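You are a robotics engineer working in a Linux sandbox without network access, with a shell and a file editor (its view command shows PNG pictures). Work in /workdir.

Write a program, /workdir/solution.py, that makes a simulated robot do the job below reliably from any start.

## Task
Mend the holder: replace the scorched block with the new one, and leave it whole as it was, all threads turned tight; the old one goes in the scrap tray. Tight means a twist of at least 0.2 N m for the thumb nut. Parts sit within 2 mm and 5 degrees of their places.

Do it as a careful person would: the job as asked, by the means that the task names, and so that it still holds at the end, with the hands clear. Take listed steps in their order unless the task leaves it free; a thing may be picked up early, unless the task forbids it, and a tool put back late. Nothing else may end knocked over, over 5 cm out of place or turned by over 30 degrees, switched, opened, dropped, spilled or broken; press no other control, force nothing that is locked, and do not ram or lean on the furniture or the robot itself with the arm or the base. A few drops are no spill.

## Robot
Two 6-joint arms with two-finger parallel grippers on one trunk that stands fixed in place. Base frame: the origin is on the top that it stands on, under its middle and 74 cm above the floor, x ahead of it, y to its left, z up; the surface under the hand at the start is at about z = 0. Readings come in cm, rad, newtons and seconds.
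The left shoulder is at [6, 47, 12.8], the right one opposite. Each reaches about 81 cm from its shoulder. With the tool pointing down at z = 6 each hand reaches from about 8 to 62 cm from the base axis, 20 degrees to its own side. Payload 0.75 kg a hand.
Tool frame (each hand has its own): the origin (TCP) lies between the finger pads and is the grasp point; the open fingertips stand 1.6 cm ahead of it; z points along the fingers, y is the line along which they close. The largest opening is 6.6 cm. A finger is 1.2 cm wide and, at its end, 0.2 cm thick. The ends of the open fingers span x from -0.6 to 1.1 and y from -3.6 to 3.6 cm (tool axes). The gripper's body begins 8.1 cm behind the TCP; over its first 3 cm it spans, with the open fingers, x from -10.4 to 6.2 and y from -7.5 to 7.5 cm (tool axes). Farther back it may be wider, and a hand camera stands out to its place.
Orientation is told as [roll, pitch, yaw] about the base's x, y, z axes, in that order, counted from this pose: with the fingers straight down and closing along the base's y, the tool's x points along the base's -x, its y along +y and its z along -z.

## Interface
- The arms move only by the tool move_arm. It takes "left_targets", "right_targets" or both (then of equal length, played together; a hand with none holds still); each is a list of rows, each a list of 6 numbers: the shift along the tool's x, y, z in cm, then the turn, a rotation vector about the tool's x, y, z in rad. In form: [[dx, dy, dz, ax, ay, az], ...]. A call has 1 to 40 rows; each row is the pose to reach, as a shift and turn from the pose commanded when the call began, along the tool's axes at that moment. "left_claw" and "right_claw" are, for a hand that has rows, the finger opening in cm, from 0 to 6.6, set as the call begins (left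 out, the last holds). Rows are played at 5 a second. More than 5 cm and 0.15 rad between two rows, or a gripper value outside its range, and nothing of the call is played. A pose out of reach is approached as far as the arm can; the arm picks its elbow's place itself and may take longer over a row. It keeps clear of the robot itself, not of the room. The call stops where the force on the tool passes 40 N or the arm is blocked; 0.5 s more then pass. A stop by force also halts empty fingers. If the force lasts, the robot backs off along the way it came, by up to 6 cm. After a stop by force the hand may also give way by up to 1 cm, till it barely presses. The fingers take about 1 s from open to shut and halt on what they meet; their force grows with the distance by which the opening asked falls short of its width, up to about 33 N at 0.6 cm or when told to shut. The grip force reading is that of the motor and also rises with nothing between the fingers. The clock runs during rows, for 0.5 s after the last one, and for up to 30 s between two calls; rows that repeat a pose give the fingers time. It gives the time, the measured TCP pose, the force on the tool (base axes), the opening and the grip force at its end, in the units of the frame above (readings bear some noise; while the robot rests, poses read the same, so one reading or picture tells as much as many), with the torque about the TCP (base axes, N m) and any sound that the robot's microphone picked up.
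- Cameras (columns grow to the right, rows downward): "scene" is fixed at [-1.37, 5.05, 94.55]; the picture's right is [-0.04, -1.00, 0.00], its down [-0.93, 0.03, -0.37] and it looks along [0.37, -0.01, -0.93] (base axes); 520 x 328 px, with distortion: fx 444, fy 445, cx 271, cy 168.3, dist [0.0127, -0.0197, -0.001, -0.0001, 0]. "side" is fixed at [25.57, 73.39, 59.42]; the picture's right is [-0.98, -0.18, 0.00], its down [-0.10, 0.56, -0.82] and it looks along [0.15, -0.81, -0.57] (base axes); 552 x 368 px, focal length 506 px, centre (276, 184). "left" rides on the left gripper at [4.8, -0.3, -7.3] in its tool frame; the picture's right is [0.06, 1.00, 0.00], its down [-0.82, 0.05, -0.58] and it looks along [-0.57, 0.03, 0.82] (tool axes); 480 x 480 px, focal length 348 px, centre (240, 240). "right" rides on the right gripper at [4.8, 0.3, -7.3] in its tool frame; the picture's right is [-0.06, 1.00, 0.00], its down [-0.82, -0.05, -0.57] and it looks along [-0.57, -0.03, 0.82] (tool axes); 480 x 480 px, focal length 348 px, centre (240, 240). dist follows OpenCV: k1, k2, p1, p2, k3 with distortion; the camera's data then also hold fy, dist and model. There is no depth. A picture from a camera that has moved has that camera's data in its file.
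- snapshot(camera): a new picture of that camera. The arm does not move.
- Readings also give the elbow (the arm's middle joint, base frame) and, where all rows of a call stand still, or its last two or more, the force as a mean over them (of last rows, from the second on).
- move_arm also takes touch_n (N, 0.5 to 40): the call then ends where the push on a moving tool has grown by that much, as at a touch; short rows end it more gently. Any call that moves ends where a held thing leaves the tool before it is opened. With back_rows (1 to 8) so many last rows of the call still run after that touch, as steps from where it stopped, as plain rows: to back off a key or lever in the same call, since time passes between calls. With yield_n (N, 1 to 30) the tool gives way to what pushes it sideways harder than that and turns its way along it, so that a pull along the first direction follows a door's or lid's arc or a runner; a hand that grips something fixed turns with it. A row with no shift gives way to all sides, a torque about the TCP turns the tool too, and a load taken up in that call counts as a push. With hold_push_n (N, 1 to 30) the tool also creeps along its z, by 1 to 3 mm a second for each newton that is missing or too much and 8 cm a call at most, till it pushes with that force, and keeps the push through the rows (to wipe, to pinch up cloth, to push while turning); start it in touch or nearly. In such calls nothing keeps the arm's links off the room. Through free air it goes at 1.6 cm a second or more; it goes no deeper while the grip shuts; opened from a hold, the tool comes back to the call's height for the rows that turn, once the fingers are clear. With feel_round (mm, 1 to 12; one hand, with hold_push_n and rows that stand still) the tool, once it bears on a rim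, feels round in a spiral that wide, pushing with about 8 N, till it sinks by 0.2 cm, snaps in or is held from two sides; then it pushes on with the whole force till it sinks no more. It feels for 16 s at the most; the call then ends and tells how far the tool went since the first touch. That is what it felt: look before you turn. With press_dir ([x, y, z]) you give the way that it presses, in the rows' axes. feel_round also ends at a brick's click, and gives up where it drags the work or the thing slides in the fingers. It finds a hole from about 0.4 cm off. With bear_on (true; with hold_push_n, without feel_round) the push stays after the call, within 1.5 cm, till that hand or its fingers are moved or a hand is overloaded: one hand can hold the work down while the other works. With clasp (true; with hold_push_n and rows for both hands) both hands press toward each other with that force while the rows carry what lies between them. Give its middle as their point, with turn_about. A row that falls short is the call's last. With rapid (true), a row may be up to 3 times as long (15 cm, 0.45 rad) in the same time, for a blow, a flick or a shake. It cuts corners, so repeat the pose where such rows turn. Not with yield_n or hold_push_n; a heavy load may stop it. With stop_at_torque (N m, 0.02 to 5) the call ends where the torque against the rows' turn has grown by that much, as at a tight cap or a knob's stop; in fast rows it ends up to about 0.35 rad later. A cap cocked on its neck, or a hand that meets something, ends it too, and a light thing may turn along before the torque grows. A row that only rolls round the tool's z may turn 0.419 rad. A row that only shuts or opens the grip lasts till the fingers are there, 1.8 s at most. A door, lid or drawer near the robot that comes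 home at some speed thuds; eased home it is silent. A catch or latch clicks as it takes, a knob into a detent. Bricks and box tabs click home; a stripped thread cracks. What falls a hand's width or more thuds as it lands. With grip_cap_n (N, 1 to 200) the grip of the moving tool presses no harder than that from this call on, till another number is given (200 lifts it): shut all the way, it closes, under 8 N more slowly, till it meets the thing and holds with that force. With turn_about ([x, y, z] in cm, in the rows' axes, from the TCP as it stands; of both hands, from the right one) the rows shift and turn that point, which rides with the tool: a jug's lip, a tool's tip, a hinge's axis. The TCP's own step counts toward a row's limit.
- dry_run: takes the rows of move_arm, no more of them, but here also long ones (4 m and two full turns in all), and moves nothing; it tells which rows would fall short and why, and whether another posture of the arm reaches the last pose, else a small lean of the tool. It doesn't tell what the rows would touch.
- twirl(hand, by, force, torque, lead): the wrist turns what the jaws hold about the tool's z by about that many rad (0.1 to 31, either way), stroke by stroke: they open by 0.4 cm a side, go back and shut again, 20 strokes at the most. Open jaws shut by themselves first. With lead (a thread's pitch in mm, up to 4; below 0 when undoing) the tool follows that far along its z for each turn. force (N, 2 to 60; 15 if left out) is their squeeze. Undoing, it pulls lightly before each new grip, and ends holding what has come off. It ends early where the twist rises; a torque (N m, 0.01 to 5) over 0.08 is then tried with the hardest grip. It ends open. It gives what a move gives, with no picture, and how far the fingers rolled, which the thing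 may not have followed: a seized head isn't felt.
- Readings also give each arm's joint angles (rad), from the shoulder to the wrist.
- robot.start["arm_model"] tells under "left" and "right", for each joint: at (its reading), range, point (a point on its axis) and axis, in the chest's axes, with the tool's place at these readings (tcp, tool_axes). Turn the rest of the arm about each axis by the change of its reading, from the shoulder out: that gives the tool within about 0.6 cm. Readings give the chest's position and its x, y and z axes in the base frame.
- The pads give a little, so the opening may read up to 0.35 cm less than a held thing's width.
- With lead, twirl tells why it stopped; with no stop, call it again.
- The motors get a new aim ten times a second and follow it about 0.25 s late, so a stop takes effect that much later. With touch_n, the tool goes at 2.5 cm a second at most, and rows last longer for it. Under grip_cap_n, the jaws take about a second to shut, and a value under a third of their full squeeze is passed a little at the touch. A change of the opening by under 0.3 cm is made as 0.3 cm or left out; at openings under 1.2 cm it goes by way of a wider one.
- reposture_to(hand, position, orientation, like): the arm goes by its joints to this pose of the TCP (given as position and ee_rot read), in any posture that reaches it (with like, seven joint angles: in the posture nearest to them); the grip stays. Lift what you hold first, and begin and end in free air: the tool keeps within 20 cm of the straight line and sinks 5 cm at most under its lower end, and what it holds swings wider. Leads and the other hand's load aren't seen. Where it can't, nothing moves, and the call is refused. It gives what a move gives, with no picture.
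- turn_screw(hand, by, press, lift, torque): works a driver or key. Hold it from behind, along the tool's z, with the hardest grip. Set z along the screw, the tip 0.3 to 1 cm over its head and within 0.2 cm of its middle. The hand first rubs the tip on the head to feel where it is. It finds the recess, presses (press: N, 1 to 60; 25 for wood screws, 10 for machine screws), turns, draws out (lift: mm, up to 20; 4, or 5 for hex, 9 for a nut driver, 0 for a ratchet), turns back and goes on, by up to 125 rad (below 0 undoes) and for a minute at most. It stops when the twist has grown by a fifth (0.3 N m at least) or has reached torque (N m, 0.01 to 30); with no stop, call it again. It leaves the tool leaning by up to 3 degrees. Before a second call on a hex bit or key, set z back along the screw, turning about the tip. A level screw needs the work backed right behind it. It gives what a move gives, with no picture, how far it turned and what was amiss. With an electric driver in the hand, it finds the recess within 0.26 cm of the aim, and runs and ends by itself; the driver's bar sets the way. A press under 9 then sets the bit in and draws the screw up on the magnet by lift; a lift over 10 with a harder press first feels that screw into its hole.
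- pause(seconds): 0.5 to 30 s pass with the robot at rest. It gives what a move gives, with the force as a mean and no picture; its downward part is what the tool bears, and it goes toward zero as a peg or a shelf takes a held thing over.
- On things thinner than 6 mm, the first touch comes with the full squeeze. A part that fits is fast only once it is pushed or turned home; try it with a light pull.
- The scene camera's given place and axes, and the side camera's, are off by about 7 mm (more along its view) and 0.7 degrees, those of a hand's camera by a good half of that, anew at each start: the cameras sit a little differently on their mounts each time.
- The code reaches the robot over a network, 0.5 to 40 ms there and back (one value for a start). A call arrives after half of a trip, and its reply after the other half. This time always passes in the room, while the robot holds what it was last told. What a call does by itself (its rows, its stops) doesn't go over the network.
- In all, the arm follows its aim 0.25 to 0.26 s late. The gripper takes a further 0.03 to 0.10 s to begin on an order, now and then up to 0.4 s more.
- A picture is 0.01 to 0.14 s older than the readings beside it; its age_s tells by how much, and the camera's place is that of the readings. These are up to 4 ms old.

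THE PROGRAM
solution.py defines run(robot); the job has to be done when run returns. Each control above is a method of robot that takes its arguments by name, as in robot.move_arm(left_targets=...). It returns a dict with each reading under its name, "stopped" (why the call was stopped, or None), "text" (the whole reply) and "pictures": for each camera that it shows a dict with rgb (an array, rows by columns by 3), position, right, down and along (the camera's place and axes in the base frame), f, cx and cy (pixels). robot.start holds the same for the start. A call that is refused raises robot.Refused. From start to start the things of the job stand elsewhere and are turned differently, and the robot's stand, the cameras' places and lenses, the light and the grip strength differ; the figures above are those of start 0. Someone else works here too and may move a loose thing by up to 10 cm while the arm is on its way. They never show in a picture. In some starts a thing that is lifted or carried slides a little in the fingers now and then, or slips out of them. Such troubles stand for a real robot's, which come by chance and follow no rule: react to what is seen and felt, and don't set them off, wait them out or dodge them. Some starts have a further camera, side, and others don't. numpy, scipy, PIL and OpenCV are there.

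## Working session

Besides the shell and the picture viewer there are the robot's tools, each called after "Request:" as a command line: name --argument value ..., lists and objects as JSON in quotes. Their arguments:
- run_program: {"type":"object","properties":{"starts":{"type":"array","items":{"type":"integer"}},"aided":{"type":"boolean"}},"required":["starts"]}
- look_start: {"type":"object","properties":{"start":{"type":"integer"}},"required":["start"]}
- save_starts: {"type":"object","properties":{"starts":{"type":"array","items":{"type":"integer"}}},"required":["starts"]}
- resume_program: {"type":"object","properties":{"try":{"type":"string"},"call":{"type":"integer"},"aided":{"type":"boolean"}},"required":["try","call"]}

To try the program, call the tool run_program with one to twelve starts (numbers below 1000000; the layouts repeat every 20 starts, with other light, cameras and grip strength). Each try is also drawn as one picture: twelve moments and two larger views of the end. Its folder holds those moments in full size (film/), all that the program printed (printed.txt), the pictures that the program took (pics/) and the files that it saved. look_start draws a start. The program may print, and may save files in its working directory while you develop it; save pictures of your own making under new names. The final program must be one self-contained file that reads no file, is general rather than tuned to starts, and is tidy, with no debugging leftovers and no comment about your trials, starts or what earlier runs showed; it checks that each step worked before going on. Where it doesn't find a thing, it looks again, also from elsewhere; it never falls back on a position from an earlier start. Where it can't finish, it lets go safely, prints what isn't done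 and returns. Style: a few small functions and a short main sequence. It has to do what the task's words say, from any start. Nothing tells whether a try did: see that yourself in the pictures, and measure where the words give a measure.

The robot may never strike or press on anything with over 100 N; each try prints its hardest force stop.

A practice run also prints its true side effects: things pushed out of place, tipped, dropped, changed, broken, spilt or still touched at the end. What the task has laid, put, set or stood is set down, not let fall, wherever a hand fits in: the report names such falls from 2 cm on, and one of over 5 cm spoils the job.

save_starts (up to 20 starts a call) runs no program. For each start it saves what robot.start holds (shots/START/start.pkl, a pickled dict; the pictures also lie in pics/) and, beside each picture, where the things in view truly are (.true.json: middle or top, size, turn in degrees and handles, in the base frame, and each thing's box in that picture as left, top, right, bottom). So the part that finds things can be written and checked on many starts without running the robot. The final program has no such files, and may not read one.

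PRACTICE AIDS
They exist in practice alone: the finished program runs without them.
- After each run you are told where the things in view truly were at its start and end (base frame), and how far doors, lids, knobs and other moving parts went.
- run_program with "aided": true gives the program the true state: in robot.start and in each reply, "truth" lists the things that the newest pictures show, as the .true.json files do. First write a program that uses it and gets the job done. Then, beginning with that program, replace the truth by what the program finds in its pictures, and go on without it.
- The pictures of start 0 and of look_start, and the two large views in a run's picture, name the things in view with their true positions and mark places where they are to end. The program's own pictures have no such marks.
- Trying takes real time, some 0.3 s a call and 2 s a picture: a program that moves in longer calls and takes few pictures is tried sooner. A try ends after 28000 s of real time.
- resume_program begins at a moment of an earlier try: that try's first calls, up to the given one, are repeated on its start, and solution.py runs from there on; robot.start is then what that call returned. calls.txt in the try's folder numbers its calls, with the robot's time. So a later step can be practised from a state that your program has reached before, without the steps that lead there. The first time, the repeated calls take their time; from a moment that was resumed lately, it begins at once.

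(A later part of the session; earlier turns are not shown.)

```bash
cd /workdir && cat src/30_vision.py src/35_map.py
```

```text
# ---------------------------------------------------------------- fitting shapes to hand pictures

def camera_pose(picture):
    T = pose(picture["position"])
    T[:3, :3] = Rotation.from_matrix(np.c_[picture["right"], picture["down"], picture["along"]]).as_matrix()
    return T


def colours(rgb, table):
    """Masks of the colours that matter, judged against the table's, which is the median within that mask."""
    logs = np.log(rgb.astype(np.float32) + 8)
    red, green, blue = np.moveaxis(logs - np.median(logs[table], 0), -1, 0)
    light, tint = (red + green + blue) / 3, (red - green) + 1j * (green - blue)
    hue = np.where(np.abs(tint) > 0.25, np.angle(tint, deg=True), np.nan)
    return {"table": (light > -0.6) & (light < 0.22) & (np.abs(tint) < 0.12), "white": (light > 0.22) & np.isnan(hue),
            "red": np.abs(hue) < 20, "brown": np.abs(hue - 39) < 18, "brass": np.abs(hue - 80) < 22,
            "blue": np.abs(hue + 120) < 30}


class View:
    """One hand picture. Poses passed to it are in the camera's frame."""

    def __init__(self, picture):
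        self.rgb, self.focal = picture["rgb"], picture["f"]
        self.centre = np.array([picture["cx"], picture["cy"]]) - 0.5
        lab = cv2.cvtColor(self.rgb.astype(np.float32) / 255, cv2.COLOR_RGB2Lab)
        self.lab = cv2.GaussianBlur(lab * np.float32([2.2, 1.5, 1.5]), (0, 0), 0.7)
        self.free = np.zeros(self.rgb.shape[:2], np.uint8)
        self.free[4:-4, 4:-4] = 1

    def pixels(self, points):
        return points[..., :2] / np.maximum(points[..., 2:], 0.5) * self.focal + self.centre

    def cover(self, outline, margin=5):
        """Leave out the part of the picture within this outline."""
        outline = [np.int32(np.round(outline))]
        cv2.fillPoly(self.free, outline, 0)
        cv2.polylines(self.free, outline, True, 0, 2 * margin)

    def cover_fingers(self, tool, width):
        for chain in Fingers(width).chains:
            p = self.pixels(carried(tool, chain))
            outer, inner = p[1] + 6 * (p[0] - p[1]), p[3] + 4 * (p[4] - p[3])
            self.cover(np.vstack([outer, p[1:4], inner, (outer[0], inner[1])]))

    def silhouette(self, shape, T):
        return cv2.convexHull(np.int32(np.round(self.pixels(carried(T, shape.hull)))))[:, 0]

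    def share(self, colour, shape, T):
        """How much of the shape's silhouette has this colour."""
        inside = cv2.fillConvexPoly(np.zeros_like(self.free), self.silhouette(shape, T), 1) & self.free
        plain = (np.ptp(self.rgb, axis=2) < 0.25 * self.rgb.max(2)) & (self.rgb.max(2) > 50)
        return colours(self.rgb, plain)[colour][inside > 0].sum() / max(inside.sum(), 1)

    def outline(self, shape, T):
        """The shape's visible edge points, their pixels and the edges' normals in the picture."""
        points, tangents = shape.edges(inv(T)[:3, 3])
        pixels = self.pixels(carried(T, points))
        run = self.pixels(carried(T, points + 0.02 * tangents)) - pixels
        return points, pixels, np.c_[run[:, 1], -run[:, 0]] / (norm(run)[:, None] + 1e-9)

    def is_free(self, pixels):
        column, row = np.clip(np.int32(np.round(pixels)), 0, np.array(self.free.shape[::-1]) - 1).T
        return self.free[row, column] > 0

    def nearest_edges(self, pixels, normals, reach):
        """How far along each normal the strongest edge lies, and a weight for it."""
        steps = np.arange(-reach - 1.5, reach + 1.6, 0.5)
        along = normals[:, None, None, ::-1] * (1, -1) * np.array([-2.0, 0.0, 2.0])[:, None]
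        grid = pixels[:, None, None] + normals[:, None, None] * steps[:, None, None] + along
        colours = cv2.remap(self.lab, grid.reshape(len(pixels), -1, 2).astype(np.float32), None, cv2.INTER_LINEAR,
                            borderMode=cv2.BORDER_REPLICATE).reshape(len(pixels), len(steps), 3, 3).mean(2)
        slope, steps = norm(colours[:, 4:] - colours[:, :-4]), steps[2:-2]
        peaks = (slope[:, 1:-1] >= slope[:, :-2]) & (slope[:, 1:-1] >= slope[:, 2:])
        best = np.argmax(peaks * (np.sqrt(slope) * np.exp(-0.5 * (steps / reach) ** 2))[:, 1:-1], 1) + 1
        before, peak, after = (slope[np.arange(len(best)), best + k] for k in (-1, 0, 1))
        offsets = steps[best] + np.clip(0.25 * (before - after) / np.minimum(before - 2 * peak + after, -1e-6), -0.5, 0.5)
        usable = peaks.any(1) & (peak > 5) & self.is_free(pixels + normals * offsets[:, None])
        return offsets, usable * np.minimum(peak / 20, 1)

    def fit(self, shape, guess, doubt, reaches=(8, 6, 4, 3, 2, 2), start=None):
        """Refine a pose whose covariance, in the shape's own axes, is doubt.

        Gives the pose, the information that the picture holds on it, and the share of edges that match.
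        """
        T, prior = guess if start is None else start, inv(doubt)
        for reach in reaches:
            points, pixels, normals = self.outline(shape, T)
            free = self.is_free(pixels)
            if free.sum() < 15:
                return guess, np.zeros((6, 6)), 0.0
            points, pixels, normals = points[free], pixels[free], normals[free]
            offsets, weights = self.nearest_edges(pixels, normals, reach)
            q = carried(T, points)
            pull = np.c_[normals, -(normals * q[:, :2]).sum(1) / q[:, 2]] * self.focal / q[:, 2:] @ T[:3, :3]
            J, step, drift = np.c_[pull, np.cross(points, pull)], np.zeros(6), twist(inv(guess) @ T)
            for _ in range(5):
                misses = offsets - J @ step
                trust = weights / (1 + (4 * misses / reach) ** 2) / (1 + reach / 2) ** 2
                information = J.T @ (J * trust[:, None])
                step = np.linalg.solve(information + prior, J.T @ (trust * offsets) - prior @ drift)
            T = T @ pose(step[:3], step[3:])
        return T, information, np.mean((weights > 0) & (np.abs(misses) < 1))

    def search(self, shape, guesses, reach):
        """Slide each guess over the picture by up to reach pixels; give them in the order of their edges' match."""
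        smooth = cv2.GaussianBlur(self.lab, (0, 0), 1.6)
        gx, gy = cv2.Sobel(smooth, -1, 1, 0) / 8, cv2.Sobel(smooth, -1, 0, 1) / 8
        across = [norm(gx * np.cos(a) + gy * np.sin(a)) for a in np.arange(8) * np.pi / 8]
        maps = [np.pad(np.clip(across[k] - across[k - 4], 0, 5) * self.free, 2 * reach) for k in range(8)]
        size, found = 2 * reach + 1, []
        for T in guesses:
            _, pixels, normals = self.outline(shape, T)
            slants = np.int32(np.round(np.arctan2(normals[:, 1], normals[:, 0]) * 8 / np.pi)) % 8
            score = np.zeros((size, size), np.float32)
            for (x, y), k in zip(np.int32(np.round(pixels)) + reach, slants):
                if 0 <= min(x, y) and max(x, y) + size <= len(maps[k]):
                    score += maps[k][y:y + size, x:x + size]
            shift = np.array(cv2.minMaxLoc(score)[3]) - reach
            middle = np.median(pixels, 0) - self.centre
            swing = Rotation.align_vectors([np.r_[middle + shift, self.focal]], [np.r_[middle, self.focal]])[0]
            found.append((score.max() / np.sqrt(len(pixels)), pose(turn=swing.as_rotvec()) @ T))
        return [T for _, T in sorted(found, key=lambda f: -f[0])]

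    def find(self, shape, guess, doubt, reach):
        """Like fit, for a pose that may be far off: the best fit from several likely poses."""
        steps = np.random.default_rng(0).multivariate_normal(np.zeros(6), doubt, 50)
        starts = self.search(shape, [guess @ pose(step[:3], step[3:]) for step in steps], reach)[:5]
        fits = [self.fit(shape, guess, doubt, (16, 12, 8, 6, 4, 3, 2, 2), start) for start in [guess] + starts]
        return max(fits, key=lambda fit: fit[2] * np.trace(fit[1]) ** 0.1)


def doubt(*sigmas):
    """A covariance from three sigmas in cm and three in degrees."""
    return np.diag(np.r_[sigmas[:3], np.radians(sigmas[3:])] ** 2)


def root(information):
    values, axes = np.linalg.eigh(information)
    return np.sqrt(np.maximum(values, 0))[:, None] * axes.T


# ---------------------------------------------------------------- the table from above

CELL, LEAFLET_WIDTH = 0.25, 42
GRID = np.dstack(np.meshgrid(np.arange(0, 66, CELL), np.arange(-60, 60, CELL), indexing="ij"))


def cells(points):
    index = np.int32(np.round((points[..., :2] - GRID[0, 0]) / CELL))
    return tuple(np.moveaxis(np.clip(index, 0, np.array(GRID.shape[:2]) - 1), -1, 0))


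def morph(image, operation, radius):
    size = 2 * round(radius / CELL) + 1
    return cv2.morphologyEx(np.float32(image), operation, cv2.getStructuringElement(cv2.MORPH_ELLIPSE, (size, size)))


def depth_in(mask):
    return cv2.distanceTransform(np.uint8(mask), cv2.DIST_L2, 5) * CELL


def blobs(mask):
    return cv2.findContours(np.uint8(mask), cv2.RETR_EXTERNAL, cv2.CHAIN_APPROX_SIMPLE)[0]


def filled(mask, least_area=0):
    large = [blob for blob in blobs(mask) if cv2.contourArea(blob) * CELL ** 2 >= least_area]
    return cv2.drawContours(np.zeros(mask.shape, np.uint8), large, -1, 1, -1) > 0


def relief(solids, T):
    """The height map of these boxes at this pose."""
    heights = np.zeros(GRID.shape[:2], np.float32)
    for solid in sorted(solids, key=lambda s: s[4]):
        corners = carried(T, np.vstack([rim(solid, z, 0.4)[0] for z in solid[3:5]]))
        cv2.fillConvexPoly(heights, cv2.convexHull(np.c_[cells(corners)[::-1]]), corners[:, 2].max())
    return heights


class Plan:
    """Any camera's picture, redrawn as a map of the table's colours."""
    LEVEL = 2.0

    def __init__(self, picture, camera, holder=None):
        self.eye = camera[:3, 3]
        points = carried(inv(camera), np.dstack([GRID, np.full(GRID.shape[:2], self.LEVEL)]))
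        lens = np.array([[picture["f"], 0, picture["cx"]], [0, picture.get("fy", picture["f"]), picture["cy"]], [0, 0, 1]])
        pixels = cv2.projectPoints(points.reshape(-1, 3), np.zeros(3), np.zeros(3), lens, picture.get("dist"))[0]
        pixels = np.float32(pixels).reshape(GRID.shape) - 0.5
        self.seen = (points[..., 2] > 0.6 * norm(points)) & (pixels > 1).all(2) & (pixels < np.array(picture["rgb"].shape[1::-1]) - 2).all(2)
        self.rgb = cv2.remap(picture["rgb"], pixels, None, cv2.INTER_LINEAR)
        plain = self.seen & (np.ptp(self.rgb, axis=2) < 0.25 * self.rgb.max(2)) & (self.rgb.max(2) > 50)
        self.masks = {name: mask & self.seen for name, mask in colours(self.rgb, plain).items()}
        self.holder = np.zeros_like(self.seen) if holder is None else morph(relief(BASE.solids, holder), cv2.MORPH_DILATE, 0.5) > 0
        things = np.any([mask for name, mask in self.masks.items() if name != "table"], 0) & ~self.holder
        loose = morph(things & ~filled(things, 100) | self.masks["red"], cv2.MORPH_DILATE, 1) > 0
        clutter = self.seen & ~self.masks["table"] & ~self.holder & ~loose
        self.furniture = filled(morph(filled(morph(clutter, cv2.MORPH_CLOSE, 1)), cv2.MORPH_OPEN, 2.5), 220)

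    def furniture_heights(self):
        """Furniture is as high as a bin, but for the white leaflet, which leans back from its front edge."""
        white = morph(self.masks["white"] & (depth_in(~self.furniture) < 1.2), cv2.MORPH_CLOSE, 1)
        sheet = max(blobs(white), key=cv2.contourArea, default=None)
        if sheet is None or cv2.contourArea(cv2.convexHull(sheet)) * CELL ** 2 < 100:
            return np.minimum(2 * depth_in(self.furniture), 27)
        hull = cv2.approxPolyDP(cv2.convexHull(sheet), 1 / CELL, True)
        corners = hull[:, 0, ::-1] * CELL + GRID[0, 0]
        a, b = max(zip(corners, np.roll(corners, -1, 0)), key=lambda ends: ends[1][1] - ends[0][1])
        along = (b - a) / norm(b - a)
        if depth_in(self.seen)[cells(a)] < depth_in(self.seen)[cells(b)]:
            middle = b - along * max(norm(b - a), LEAFLET_WIDTH) / 2
        else:
            middle = a + along * max(norm(b - a), LEAFLET_WIDTH) / 2
        leaflet = np.clip(1.45 * (GRID - middle) @ (along[1], -along[0]), 0, 27)
        leaflet[np.abs((GRID - middle) @ along) > max(norm(b - a), LEAFLET_WIDTH) / 2 + 1] = 0
        bins = self.furniture & (depth_in(cv2.fillConvexPoly(np.ones_like(white), hull, 0)) > 2.5)
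        return np.maximum(leaflet, 10.5 * bins)

    def candidates(self, colour, size):
        """Poses of the patches that have this colour and about this size, the best first."""
        mask = self.masks[colour] & (depth_in(~self.furniture) > 0.6) & ~(self.holder & (colour == "white"))
        found = []
        for blob in blobs(morph(morph(mask, cv2.MORPH_CLOSE, 0.5), cv2.MORPH_OPEN, 0.5)):
            corners = cv2.boxPoints(cv2.minAreaRect(blob))[:, ::-1] * CELL + GRID[0, 0]
            short, long = sorted(np.diff(corners[:3], axis=0), key=norm)
            misfit = np.abs(np.log((norm(np.array([short, long])) + CELL) / size[:2])).max()
            ray = np.r_[corners.mean(0), self.LEVEL] - self.eye
            place = self.eye + ray * (0.7 * size[2] - self.eye[2]) / ray[2]
            if misfit < 0.6:
                found.append((misfit, pose((*place[:2], 0), (0, 0, np.arctan2(-long[0], long[1])))))
        return [T for _, T in sorted(found, key=lambda f: f[0])]

    def find_holder(self):
        """The holder's pose, from a blue plate with a brass nut at each end."""
        nuts = [T[:3, 3] for T in self.candidates("brass", (2.6, 2.6, 7.2))]
        for nest in self.candidates("blue", (4.4, 14, 6)):
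            for a, b in itertools.permutations(nuts, 2):
                if b[1] > a[1] and abs(norm(b - a) - np.ptp(STUDS)) < 1 and norm((a + b) / 2 - nest[:3, 3]) < 2:
                    return pose((a + b) / 2, (0, 0, np.arctan2(a[0] - b[0], b[1] - a[1])))
        return None
```

```bash
cd /workdir && cat src/40_arm.py
```

```text
# ---------------------------------------------------------------- one arm

class Arm:
    """Moves one arm by its true tool pose, which differs from the reading by the calibrated errors."""
    JOINTS = [0, 1, 3, 4, 5, 6]
    # Expected size of the errors: camera mount (shift, turn), joint zeros, shift of the whole arm.
    SIGMAS = np.r_[[0.5] * 3, np.radians([0.4, 0.4, 0.4, 3, 0.6, 0.7, 3, 3, 3]), 2.0, 2.0, 0.4]
    FRICTION = np.array([3.6, 9.7, 5.8, 0.3, 0.3, 3.6]) / 1000  # rad by which a joint trails its command
    STIFFNESS = np.array([200, 340, 205, 55, 55, 12])  # N m per rad
    SLACK = doubt(0.025, 0.025, 0.025, 0.12, 0.12, 0.12)

    def __init__(self, robot, side):
        self.robot, self.side, self.reply = robot, side, robot.start
        self.outward = 1 if side == "left" else -1
        model = robot.start["arm_model"][side]
        self.zero, self.limits, self.axes, self.pivots = (
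            np.array(model[key])[self.JOINTS] for key in ("at", "range", "axis", "point"))
        self.pivots = self.pivots + robot.start["chest position"]
        self.zero_pose = pose(np.add(model["tcp"], robot.start["chest position"]))
        self.zero_pose[:3, :3] = Rotation.from_matrix(np.transpose(model["tool_axes"])).as_matrix()
        self.command = self.reading()
        self.given_mount = inv(self.reading()) @ camera_pose(robot.start["pictures"][side])
        self.bias, self.part, self.grip = np.zeros(6), None, None
        self.forget()

    def forget(self):
        self.errors, self.covariance, self.sightings = np.zeros(15), np.diag(self.SIGMAS ** 2), []

    def get(self, name):
        return np.array(self.reply[f"{self.side}_{name}"])

    def joints(self):
        return self.get("joint angles")[self.JOINTS]

    def reading(self):
        return pose(self.get("position"), Rotation.from_euler("xyz", self.get("ee_rot")).as_rotvec()) @ DOWN

    def forward(self, joints):
        """The tool pose at these joint angles, and its Jacobian."""
        T, axes, pivots = np.eye(4), [], []
        for axis, pivot, angle in zip(self.axes, self.pivots, joints - self.zero):
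            axes.append(T[:3, :3] @ axis)
            pivots.append(carried(T, pivot))
            turn = pose(turn=axis * angle)
            turn[:3, 3] = pivot - turn[:3, :3] @ pivot
            T = T @ turn
        T = T @ self.zero_pose
        return T, np.c_[np.cross(axes, T[:3, 3] - pivots), axes].T

    def inverse(self, target):
        """Joint angles for a tool pose, or None if it lies too near the arm's limits."""
        joints = self.zero.copy()
        for _ in range(25):
            T, J = self.forward(joints)
            miss = gap(target, T)
            if np.abs(miss).max() < 1e-3:
                joints[5] = (joints[5] + np.pi) % (2 * np.pi) - np.pi
                room = np.minimum(joints - self.limits[:, 0], self.limits[:, 1] - joints)
                return joints if (room > (0.1, 0.1, 0.3, 1.5, 0.1, 0.15)).all() and joints[4] > 0.25 else None
            step = np.linalg.lstsq(J, miss, rcond=1e-4)[0]
            joints += step * np.r_[[min(1, 0.5 / np.abs(step[:5]).max())] * 5, 1]
        return None

    def offset(self, joints, errors):
        """The nudge from the read tool pose to the true one."""
        T, J = self.forward(joints)
        sag = np.eye(6)[2] * (0.021 + 0.00093 * (J[2, 2] - J[2, 4]))
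        return gap(self.forward(joints + errors[6:12] + sag)[0], T) + np.r_[errors[12:], 0, 0, 0]

    def tool(self):
        return nudged(self.reading(), self.offset(self.joints(), self.errors))

    def mount(self, errors=None):
        errors = self.errors if errors is None else errors
        return nudged(self.given_mount, errors[:6])

    # -- seeing

    def picture(self):
        return self.robot.snapshot(camera=self.side)["pictures"][self.side]

    def look(self, fingers=True):
        """A picture with the fingers masked, and the camera's true pose."""
        view = View(self.picture())
        if fingers:
            view.cover_fingers(inv(self.mount()), self.get("width"))
        return view, self.tool() @ self.mount()

    def learn(self, view, shape, predict, least_match):
        """Fit a shape whose pose in the camera is predict(errors), and update the errors from it."""
        guess, steps = predict(self.errors), np.diag(self.SIGMAS) * 0.01
        J = np.transpose([twist(inv(guess) @ predict(self.errors + step)) / step.max() for step in steps])
        seen, information, match = view.find(shape, guess, 2 * (J @ self.covariance @ J.T + self.SLACK), 90)
        if match < least_match:
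            return False
        information = inv(inv(information + np.eye(6) * 1e-3) + self.SLACK)
        self.sightings.append((predict, inv(seen), root(information)))

        def misses(scaled):
            return np.concatenate([scaled] + [weight @ twist(back @ expected(scaled * self.SIGMAS))
                                              for expected, back, weight in self.sightings])
        best = least_squares(misses, self.errors / self.SIGMAS, loss="soft_l1", f_scale=2, max_nfev=8)
        self.errors = best.x * self.SIGMAS
        self.covariance = inv(best.jac.T @ best.jac) * np.outer(self.SIGMAS, self.SIGMAS)
        return True

    def learn_mount(self):
        view, _ = self.look(fingers=False)
        return self.learn(view, Fingers(self.get("width")), lambda errors: inv(self.mount(errors)), 0.85)

    def learn_from(self, shape, place):
        reading, joints = self.reading(), self.joints()
        return self.learn(self.look()[0], shape, lambda errors: inv(
            nudged(reading, self.offset(joints, errors)) @ self.mount(errors)) @ place, 0.65)

    # -- moving

    def play(self, rows, claw=None, **options):
        """Play rows of move_arm and keep track of the commanded pose; gives the reason of a stop."""
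        rows = np.array(rows, float)
        if claw is not None:
            options[f"{self.side}_claw"] = float(claw)
        self.reply = self.robot.move_arm(**{f"{self.side}_targets": rows.tolist()}, **options)
        stopped, last = self.reply["stopped"], rows[-1]
        if not stopped:
            self.command = self.command @ pose(last[:3], last[3:])
        elif "row's line" in stopped and norm(last[:3]) > 0.05 and norm(last[3:]) < 0.05:
            share = (inv(self.command) @ self.reading())[:3, 3] @ last[:3] / (last[:3] @ last[:3])
            self.command = self.command @ pose(last[:3] * share, last[3:] * np.clip(share, 0, 1))
        else:
            self.command = self.reading()
        lag = gap(self.command, self.reading())
        if norm(lag[:3]) > 4 or norm(lag[3:]) > 0.2:
            self.command, stopped = self.reading(), stopped or "the arm fell short"
        return stopped

    def send(self, command, pace=3.0, **options):
        """Move the commanded pose in a straight line, by pace cm a row."""
        way = twist(inv(self.command) @ command)
        count = int(np.clip(np.ceil(max(norm(way[:3]) / pace, norm(way[3:]) / 0.13)), 1, 40))
        return self.play(np.outer(np.arange(1, count + 1) / count, way), **options)

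    def roll(self, angle, sink=0.0, pace=0.4, **options):
        """Turn about the tool's z; positive turns are clockwise seen from above."""
        count = int(np.clip(np.ceil(abs(angle) / pace), 1, 40))
        return self.play(np.outer(np.arange(1, count + 1) / count, (0, 0, sink, 0, 0, angle)), **options)

    def bear(self, target, force):
        """Press straight down with this force, over the target. Just lowering the command would push outward too."""
        J = self.forward(self.joints())[1]
        give = J @ (self.bias - J[2] * force / 100 / self.STIFFNESS)
        return self.send(nudged(self.reading(), give + gap(target, self.tool()) * (1, 1, 0, 1, 1, 1)), pace=0.4)

    def stir(self, radius=0.55):
        """Swing the command round in circles and back to where it was, to shake a pressed part into its hole."""
        phases = np.arange(1, 25) * np.pi / 4
        swell = np.minimum(1, 1.5 * np.sin(phases / 6))
        rows = np.outer(np.cos(phases), (radius, 0, 0, 0, 0, 0)) + np.outer(np.sin(phases), (0, radius, 0, 0, 0, 0))
        rows[:, 5] = 0.025 * np.sin(1.6 * phases)
        return self.play(rows * swell[:, None])

    def jaws(self, width):
        return self.play([np.zeros(6)], min(width, 6.6), grip_cap_n=34)

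    def wrist(self, joints=None):
        """How far the wrist is rolled, in the sense of roll()."""
        return (self.joints() if joints is None else joints)[5] * np.sign(self.axes[5] @ self.zero_pose[:3, 2])

    def uncorrected(self, target):
        """The reading at which the tool is at this true pose."""
        joints = self.inverse(target)
        return nudged(target, -self.offset(self.joints() if joints is None else joints, self.errors))

    def reaches(self, target, rise=5):
        return all(self.inverse(self.uncorrected(raised(target, dz))) is not None for dz in (0, rise))

    def go(self, target, **options):
        """Go straight to a true tool pose, ending up to 1 cm above it; a pose that is too far is drawn in."""
        before, inward = self.joints(), (self.pivots[1] - target[:3, 3]) * (1, 1, 0)
        nearer = (pose(inward / norm(inward) * pull) @ target for pull in range(5))
        target = next((T for T in nearer if self.reaches(T, 0)), target)
        lead = self.forward(before)[1][2] @ self.bias + 0.3
        stopped = self.send(raised(self.uncorrected(target), lead), **options)
        if not stopped:
            self.note_friction(before)
        return stopped

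    def bend_elbow(self):
        """A stretched arm no longer follows straight moves, so bring it back by its joints."""
        if self.joints()[2] < 0.15:
            joints = self.joints() + (0, -0.35, 0.6, 0, -0.25, 0)
            T = self.forward(joints)[0] @ DOWN
            self.reply = self.robot.reposture_to(
                hand=self.side, position=T[:3, 3].tolist(), like=np.insert(joints, 2, 0).tolist(),
                orientation=Rotation.from_matrix(T[:3, :3]).as_euler("xyz").tolist())
            self.command = self.reading()

    def glide(self, target, pace=1.0, free=True, **options):
        """Move a short, straight way to a true pose, leading each joint by its friction."""
        here, miss, before = self.reading(), gap(target, self.tool()), self.joints()
        J = self.forward(before)[1]
        need = np.linalg.solve(J, miss)
        lead = J @ (self.bias + self.FRICTION * np.sign(need) * (np.abs(need) > 0.0008))
        count = int(np.clip(np.ceil(max(norm(miss[:3]) / pace, norm(miss[3:]) / 0.1)), 1, 38))
        shares = np.minimum(np.arange(1, count + 2) / count, 1)
        stopped = self.play([twist(inv(self.command) @ nudged(here, lead + miss * s)) for s in shares], **options)
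        if free and not stopped:
            self.note_friction(before)
        return stopped

    def note_friction(self, before):
        """After a move through free air, estimate the middle of each joint's dead band."""
        lag = np.linalg.solve(self.forward(self.joints())[1], gap(self.command, self.reading()))
        moved = self.joints() - before
        self.bias = np.where(np.abs(moved) > 0.0025, lag - self.FRICTION * np.sign(moved),
                             np.clip(self.bias, lag - self.FRICTION, lag + self.FRICTION)).clip(-0.04, 0.04)

    def settle(self, target, within=(0.1, 0.1, 0.12), tries=8):
        """Glide until the tool is within so much of the target, along its own axes."""
        for _ in range(tries):
            miss = twist(inv(target) @ self.tool())
            if norm(np.r_[miss[:3] / within, miss[3:] / 0.015]) < 1.1:
                break
            stopped = self.glide(target, touch_n=12)
            if stopped:
                return stopped
        return None
```

```bash
cd /workdir && cat src/50_bench.py
```

```text
# ---------------------------------------------------------------- the bench and what is on it

class Part:
    """A loose thing, which looks the same at each of its turns about z.

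    seat is its pose on the holder, depth how far it sinks into that, and rise how far above it a nut now is.
    """

    def __init__(self, name, shape, colour, turns, seat=(0, 0, 0), depth=0.0, grip_height=0.0, grip_turns=0, seated=True):
        self.name, self.shape, self.colour, self.seated = name, shape, colour, seated
        self.seat, self.depth, self.place = pose(seat), depth, None
        self.last, self.level, self.rise, self.refuted = pose(), 0.0, 0.0, []
        self.turns = [spin(2 * np.pi * k / turns) for k in range(turns)]
        self.grips = [pose((0, 0, grip_height)) @ spin(2 * np.pi * k / grip_turns) @ DOWN for k in range(grip_turns)]

    def lose(self):
        self.last, self.place = self.place, None

    def refute(self):
        self.refuted.append(self.place)
        self.lose()

    def width(self, grip):
        """The part's size between the fingers of a tool at this pose in its frame."""
        return np.ptp(rim(self.shape.solids[-1], 0)[0] @ grip[:3, 1])


def hand_points(opening):
    """Points on the open fingers and on the underside of the gripper and its camera, in the tool frame."""
    fingers = [(x, side * (opening / 2 + y), 1.66 - up) for up in (0, 0.6, 1.2, 2, 3, 4.5, 6, 8) for side in (1, -1)
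               for x in np.linspace(-0.16 - 0.37 * up, 0.83 + 0.2 * up, 3) for y in (0, 0.17 + 0.43 * up)]
    body = [(x, y, -8.1) for x in np.linspace(-10.4, 6.2, 9) for y in np.linspace(-7.5, 7.5, 9)]
    return np.array(fingers + body + [(7.5, y, -7) for y in (-2, 0, 2)])


def levelled(T, z=None):
    return pose((*T[:2, 3], T[2, 3] if z is None else z), (0, 0, heading(T)))


def apart(A, B):
    return norm((A - B)[:2, 3])


def aligned(T, turns, like):
    """Of the equivalent turns of T, the one that heads most nearly like that pose."""
    return max((T @ turn for turn in turns), key=lambda U: U[:3, 0] @ like[:3, 0])


class Bench:
    """Both arms, and where everything is believed to be."""

    def __init__(self, robot):
        self.robot, self.arms = robot, [Arm(robot, "left"), Arm(robot, "right")]
        self.holder, self.plan, self.taboo = None, None, []
        self.nuts = [Part("thumb nut", NUT, "brass", 8, (0, y, 3.8), STUD_TOP - 3.8, 2.0, 8) for y in STUDS]
        self.nest = Part("nest", NEST, "blue", 1, (0, 0, 2.4), STUD_TOP - 2.4, 3.4, 2)
        self.old = Part("scorched block", BLOCK, "brown", 2, (0, 0, 1.4), 1.0, 3.0, 4)
        self.new = Part("new block", BLOCK, "white", 2, (0, 0, 1.4), 1.0, 3.0, 4, seated=False)
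        self.tray = Part("scrap tray", TRAY, "red", 2, seated=False)
        self.parts = [*self.nuts, self.nest, self.old, self.new, self.tray]

    # -- what is where

    def holder_shape(self):
        """The holder with the parts that now show on it."""
        shown = [p for p in self.parts if p.seated and not (self.nest.seated and p.shape is BLOCK)]
        return Shape(BASE.solids + [b for p in shown for b in shifted(p.shape.solids, raised(p.seat, p.rise))],
                     BASE.marks + [b for p in shown for b in shifted(p.shape.marks, raised(p.seat, p.rise))], feet=False)

    def heights(self, without=None):
        """A height map of everything, the camera's post included."""
        layers = [self.plan.furniture_heights(), 40 * (norm(GRID) < 4), relief(BASE.solids, self.holder)]
        for part in self.parts:
            if part is not without and part.place is not None:
                layers.append(relief(part.shape.solids + PINS * (part.shape is BLOCK), part.place))
                if part is self.tray:
                    layers[-1][depth_in(layers[-1]) > 0.7] = TRAY_FLOOR
        return np.float32(np.max(layers, 0))

    def plans(self):
        """Maps of the table: the scene camera's and then, while more are asked for, the hand cameras'."""
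        for arm in self.arms:
            self.rest(arm)
        picture = self.robot.snapshot(camera="scene")["pictures"]["scene"]
        self.plan = Plan(picture, camera_pose(picture), self.holder)
        yield self.plan
        for arm in self.arms:
            for x, y, yaw in (16, 20, -0.4), (24, 6, 0), (32, 16, -1.5):
                arm.go(pose((x, y * arm.outward, 24), (0, 0, yaw * arm.outward)) @ DOWN)
                yield Plan(arm.picture(), arm.tool() @ arm.mount(), self.holder)
            self.rest(arm)

    def find_holder(self):
        for plan in self.plans():
            holder = plan.find_holder()
            if holder is not None:
                return holder
        raise Trouble("the holder with its nest and nuts is not in sight")

    def survey(self, *wanted):
        """Update the loose things' places, and keep looking until the wanted ones are found."""
        loose = [part for part in self.parts if not part.seated]
        for plan in self.plans():
            found = {part: plan.candidates(part.colour, part.shape.size) for part in loose}
            for part in loose:
                if plan is self.plan and part.place is not None and all(apart(T, part.place) > 1.5 for T in found[part]):
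                    part.lose()
            for part in loose:
                if part.place is None:
                    self.adopt(part, found[part])
            missing = [part.name for part in wanted if part.place is None]
            if not missing:
                return
        raise Trouble(f"the {missing[0]} is not in sight")

    def adopt(self, part, candidates):
        """Take the likeliest candidate that no other part claims."""
        taken = [p.place for p in self.parts if p.colour == part.colour and p.place is not None]
        free = [T for T in candidates if all(apart(T, other) > 2 for other in taken)]
        free.sort(key=lambda T: sum(apart(T, other) < 2 for other in part.refuted)
                  + 3 * all(not arm.reaches(levelled(T, 4) @ DOWN) for arm in self.arms))
        if free:
            part.place = aligned(free[0], [pose(), spin(np.pi)], part.last)
            part.level = float(self.heights(part)[cells(part.place[:3, 3])]) if part is not self.tray else 0.0
            part.place = levelled(part.place, part.level)

    def sight(self, arm, part):
        """Find a lying part near its believed place in the hand camera, and refine that place."""
        view, camera = self.look(arm)
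        match, place = self.match(view, camera, part, part.level, 60)
        if match < 0.7 and part is not self.tray:
            near = self.heights(part)[norm(GRID - part.place[:2, 3]) < 3]
            levels = [level for level in np.unique(near) if (near == level).sum() > 25]
            match, place = max([(match + 0.1, place)] + [self.match(view, camera, part, level, 100) for level in levels], key=lambda m: m[0])
        if match > 0.5:
            part.place, part.level = aligned(place, part.turns, part.place), min(
                np.unique(self.heights(part)), key=lambda level: abs(level - place[2, 3]))
        return match > 0.5

    @staticmethod
    def match(view, camera, part, level, reach):
        """The best fit of a part that lies at this level: how well it matches, and its pose."""
        guess, high = levelled(part.place, level), 0.8 * part.shape.size[2]
        angles = {NUT: [0], BLOCK: range(0, 180, 6)}.get(part.shape, range(-15, 16, 3))
        found = camera @ view.search(part.shape, [inv(camera) @ guess @ spin(a) for a in np.radians(angles)], reach)[0]
        ray = carried(found, np.array([0, 0, high])) - camera[:3, 3]
        found[:3, 3] = camera[:3, 3] + ray * (level + high - camera[2, 3]) / ray[2]
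        seen, _, match = view.fit(part.shape, inv(camera) @ levelled(found, level), doubt(0.5, 0.5, 0.3, 0.5, 0.5, 5))
        return match * (view.share(part.colour, part.shape, seen) > 0.25), camera @ seen

    def sight_holder(self, arm):
        """The holder's pose as this arm's camera has it from here."""
        view, camera = self.look(arm)
        shape, guess = self.holder_shape(), inv(camera) @ self.holder
        seen, _, match = view.fit(shape, guess, doubt(0.1, 0.1, 0.1, 0.3, 0.3, 0.3))
        if match < 0.55:
            seen, _, match = view.find(shape, guess, doubt(0.3, 0.3, 0.3, 1, 1, 1), 20)
        if match < 0.45:
            raise Trouble("the holder does not look as it should")
        return camera @ seen

    def sits(self, arm, part):
        """Whether the hand camera shows the part on its seat."""
        seat = self.sight_holder(arm) @ part.seat
        view, camera = arm.look()
        top = Shape(part.shape.solids, part.shape.marks, feet=False)
        seen, _, match = view.fit(top, inv(camera) @ seat, doubt(0.03, 0.03, 0.1, 0.5, 0.5, 1), reaches=(4, 3, 2, 2))
        return match > 0.5 and norm((camera @ seen - seat)[:3, 3]) < 0.25

    def look(self, arm):
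        """A hand picture. A held part, which may have slid or tipped between the pads, is measured and masked."""
        view, camera = arm.look()
        if arm.part:
            shape, tool, held = arm.part.shape, inv(arm.mount()), inv(arm.grip)
            guesses = [tool @ nudged(held, np.r_[0, 0, dz, 0, tilt, 0]) for dz in (0, 0.4, 0.8) for tilt in (-0.2, 0, 0.2)]
            edges, fits = len(view.outline(shape, tool @ held)[0]), []
            for guess in [tool @ held] + view.search(shape, guesses, 40)[:4]:
                seen, _, match = view.fit(shape, guess, doubt(0.25, 0.25, 0.25, 1.5, 1.5, 1.5))
                moved = gap(seen, tool @ held)
                fits.append((match * len(view.outline(shape, seen)[0]) / edges - 0.15 * norm(moved[:3]) - 0.7 * norm(moved[3:]), seen))
            worth, seen = max(fits, key=lambda fit: fit[0])
            if worth < 0.3:
                raise Trouble(f"the {arm.part.name} does not show in the fingers")
            arm.grip = inv(arm.mount() @ seen)
            view.cover(view.silhouette(shape, seen))
            say('held', round(worth, 2), inv(arm.grip)[:3, 3], np.degrees(inv(arm.grip)[:2, 2]).round(1))
        return view, camera

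    # -- getting about

    def rest(self, arm):
        """Lift the hand out of the way, in front of its own shoulder."""
        target = pose(arm.pivots[1] * (1, 1, 0) + (19, 0, 24)) @ DOWN
        if norm((arm.tool() - target)[:3, 3]) > 4:
            if self.holder is None:
                arm.go(raised(arm.tool(), max(0, 20 - arm.tool()[2, 3])))
                arm.go(target)
            else:
                self.travel(arm, target)

    def headroom(self, arm):
        """A function that tells how far the hand, with what it holds, must rise to clear everything at some poses."""
        heights, points = morph(self.heights(arm.part), cv2.MORPH_DILATE, 1.25), hand_points(arm.get("width"))
        heights = np.maximum(heights, morph(heights * (heights > 9), cv2.MORPH_DILATE, 1.5))
        if arm.part:
            points = np.vstack([points, carried(inv(arm.grip), arm.part.shape.hull)])

        def lift(poses):
            swept = np.vstack([carried(T, points) for T in poses])
            return max(0.0, (heights[cells(swept)] + 1.2 - swept[:, 2]).max())
        return lift

    def travel(self, arm, target, **options):
        """Go to a pose over whatever lies between; a way point toward the shoulder helps to stay low."""
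        for other in self.arms:
            if other is not arm and abs(target[1, 3]) < 40:
                self.rest(other)
        arm.bend_elbow()
        lift, start, joints = self.headroom(arm), arm.tool(), arm.inverse(target)
        wind = 0 if joints is None else arm.wrist(joints) - arm.wrist()
        rolls = [spin(angle) for angle in np.linspace(0, wind * (abs(wind) > 1), 16)]

        def rise(a, b):
            return lift([nudged(a, gap(b, a) * share) for share in np.linspace(0, 1, 30)])

        def leg(end):
            up = rise(arm.tool(), end)
            for T in [raised(arm.tool(), up), raised(end, up), end] if up > 0.3 else [end]:
                self.expect_free(arm, arm.go(T, **options))

        inward = (arm.pivots[1] + (19, 0, 0) - start[:3, 3]) * (1, 1, 0)
        vias = [pose(inward * share) @ start for share in np.linspace(0, 1, 9)]
        vias = [raised(T, lift([T @ roll for roll in rolls])) for T in vias]
        costs = [3 * k + T[2, 3] + max(rise(start, T), rise(T @ rolls[-1], target)) for k, T in enumerate(vias)]
        via = vias[np.argmin(costs)]
        if norm((via - start)[:3, 3]) > 0.3 and (abs(wind) > 1 or np.argmin(costs)):
            leg(via)
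        if abs(wind) > 1:
            self.expect_free(arm, arm.roll(wind))
        leg(target)

    def expect_free(self, arm, stopped):
        """Check after a move that nothing was in the way and that a held part is still held."""
        part = arm.part
        if part and (arm.get("width") < part.width(arm.grip) - 0.7 or "left the tool" in (stopped or "")):
            part.last, part.place, arm.part = arm.tool() @ inv(arm.grip), None, None
            raise Trouble(f"the {part.name} slipped out of the fingers")
        if stopped:
            raise Trouble("the hand met something on its way")

    def choose(self, part, goals=()):
        """The arm, grip and goal with most room for the hand; None if no arm reaches the part and a goal."""
        heights = self.heights(part)
        grown = [morph(heights, cv2.MORPH_DILATE, margin) for margin in (0, 0.25, 0.5, 0.75, 1, 1.5, 2)]

        def worth(arm, T, grip):
            points = carried(T @ grip, hand_points(part.width(grip) + 1))
            room = sum((layer[cells(points)] < points[:, 2]).all() for layer in grown)
            return np.sqrt(room) if room and arm.reaches(T @ grip) else -np.inf

        options = []
        for arm, grip in itertools.product(self.arms, part.grips):
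            first = worth(arm, part.place, grip)
            for goal in (list(goals) or [part.place]) if first > 0 else ():
                last = worth(arm, goal, grip)
                if last > 0:
                    rolls = [arm.wrist(arm.inverse(arm.uncorrected(T @ grip))) for T in (part.place, goal)]
                    effort = 0.05 * (abs(rolls[0] - arm.wrist()) + abs(rolls[1] - rolls[0])) + 0.02 * norm(goal[:3, 3] - arm.pivots[1])
                    options.append((first + last - effort, arm, grip, goal))
        return max(options, key=lambda o: o[0])[1:] if options else None

    def free_spot(self, arm, users):
        """A clear place near by for the held part, within reach of this arm and of the users."""
        part, here = arm.part, levelled(arm.tool() @ inv(arm.grip), 0)
        room = depth_in((self.heights(part) == 0) & self.plan.seen)
        footprint = carried(levelled(pose(), 0) @ spin(heading(here)), part.shape.hull)[:, :2]
        spots = GRID[::4, ::4].reshape(-1, 2)
        clear = room[cells(spots[:, None] + footprint)].min(1)
        cost = norm(spots - here[:2, 3]) - 6 * np.minimum(clear, 4.5) + 2 * np.maximum(0, 18 - norm(spots))
        for place in self.taboo:
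            cost += 30 * (norm(spots - place[:2, 3]) < 6)
        for user in {arm, *users}:
            cost += 3 * np.maximum(0, norm(spots - user.pivots[1, :2]) - 53)
        for k in np.argsort(np.where(clear > 1.5, cost, np.inf))[:60]:
            T = pose((*spots[k], 0), (0, 0, heading(here)))
            if arm.reaches(T @ arm.grip) and all(any(u.reaches(T @ g) for g in part.grips) for u in users):
                return T
        raise Trouble(f"there is no free place for the {part.name}")
```

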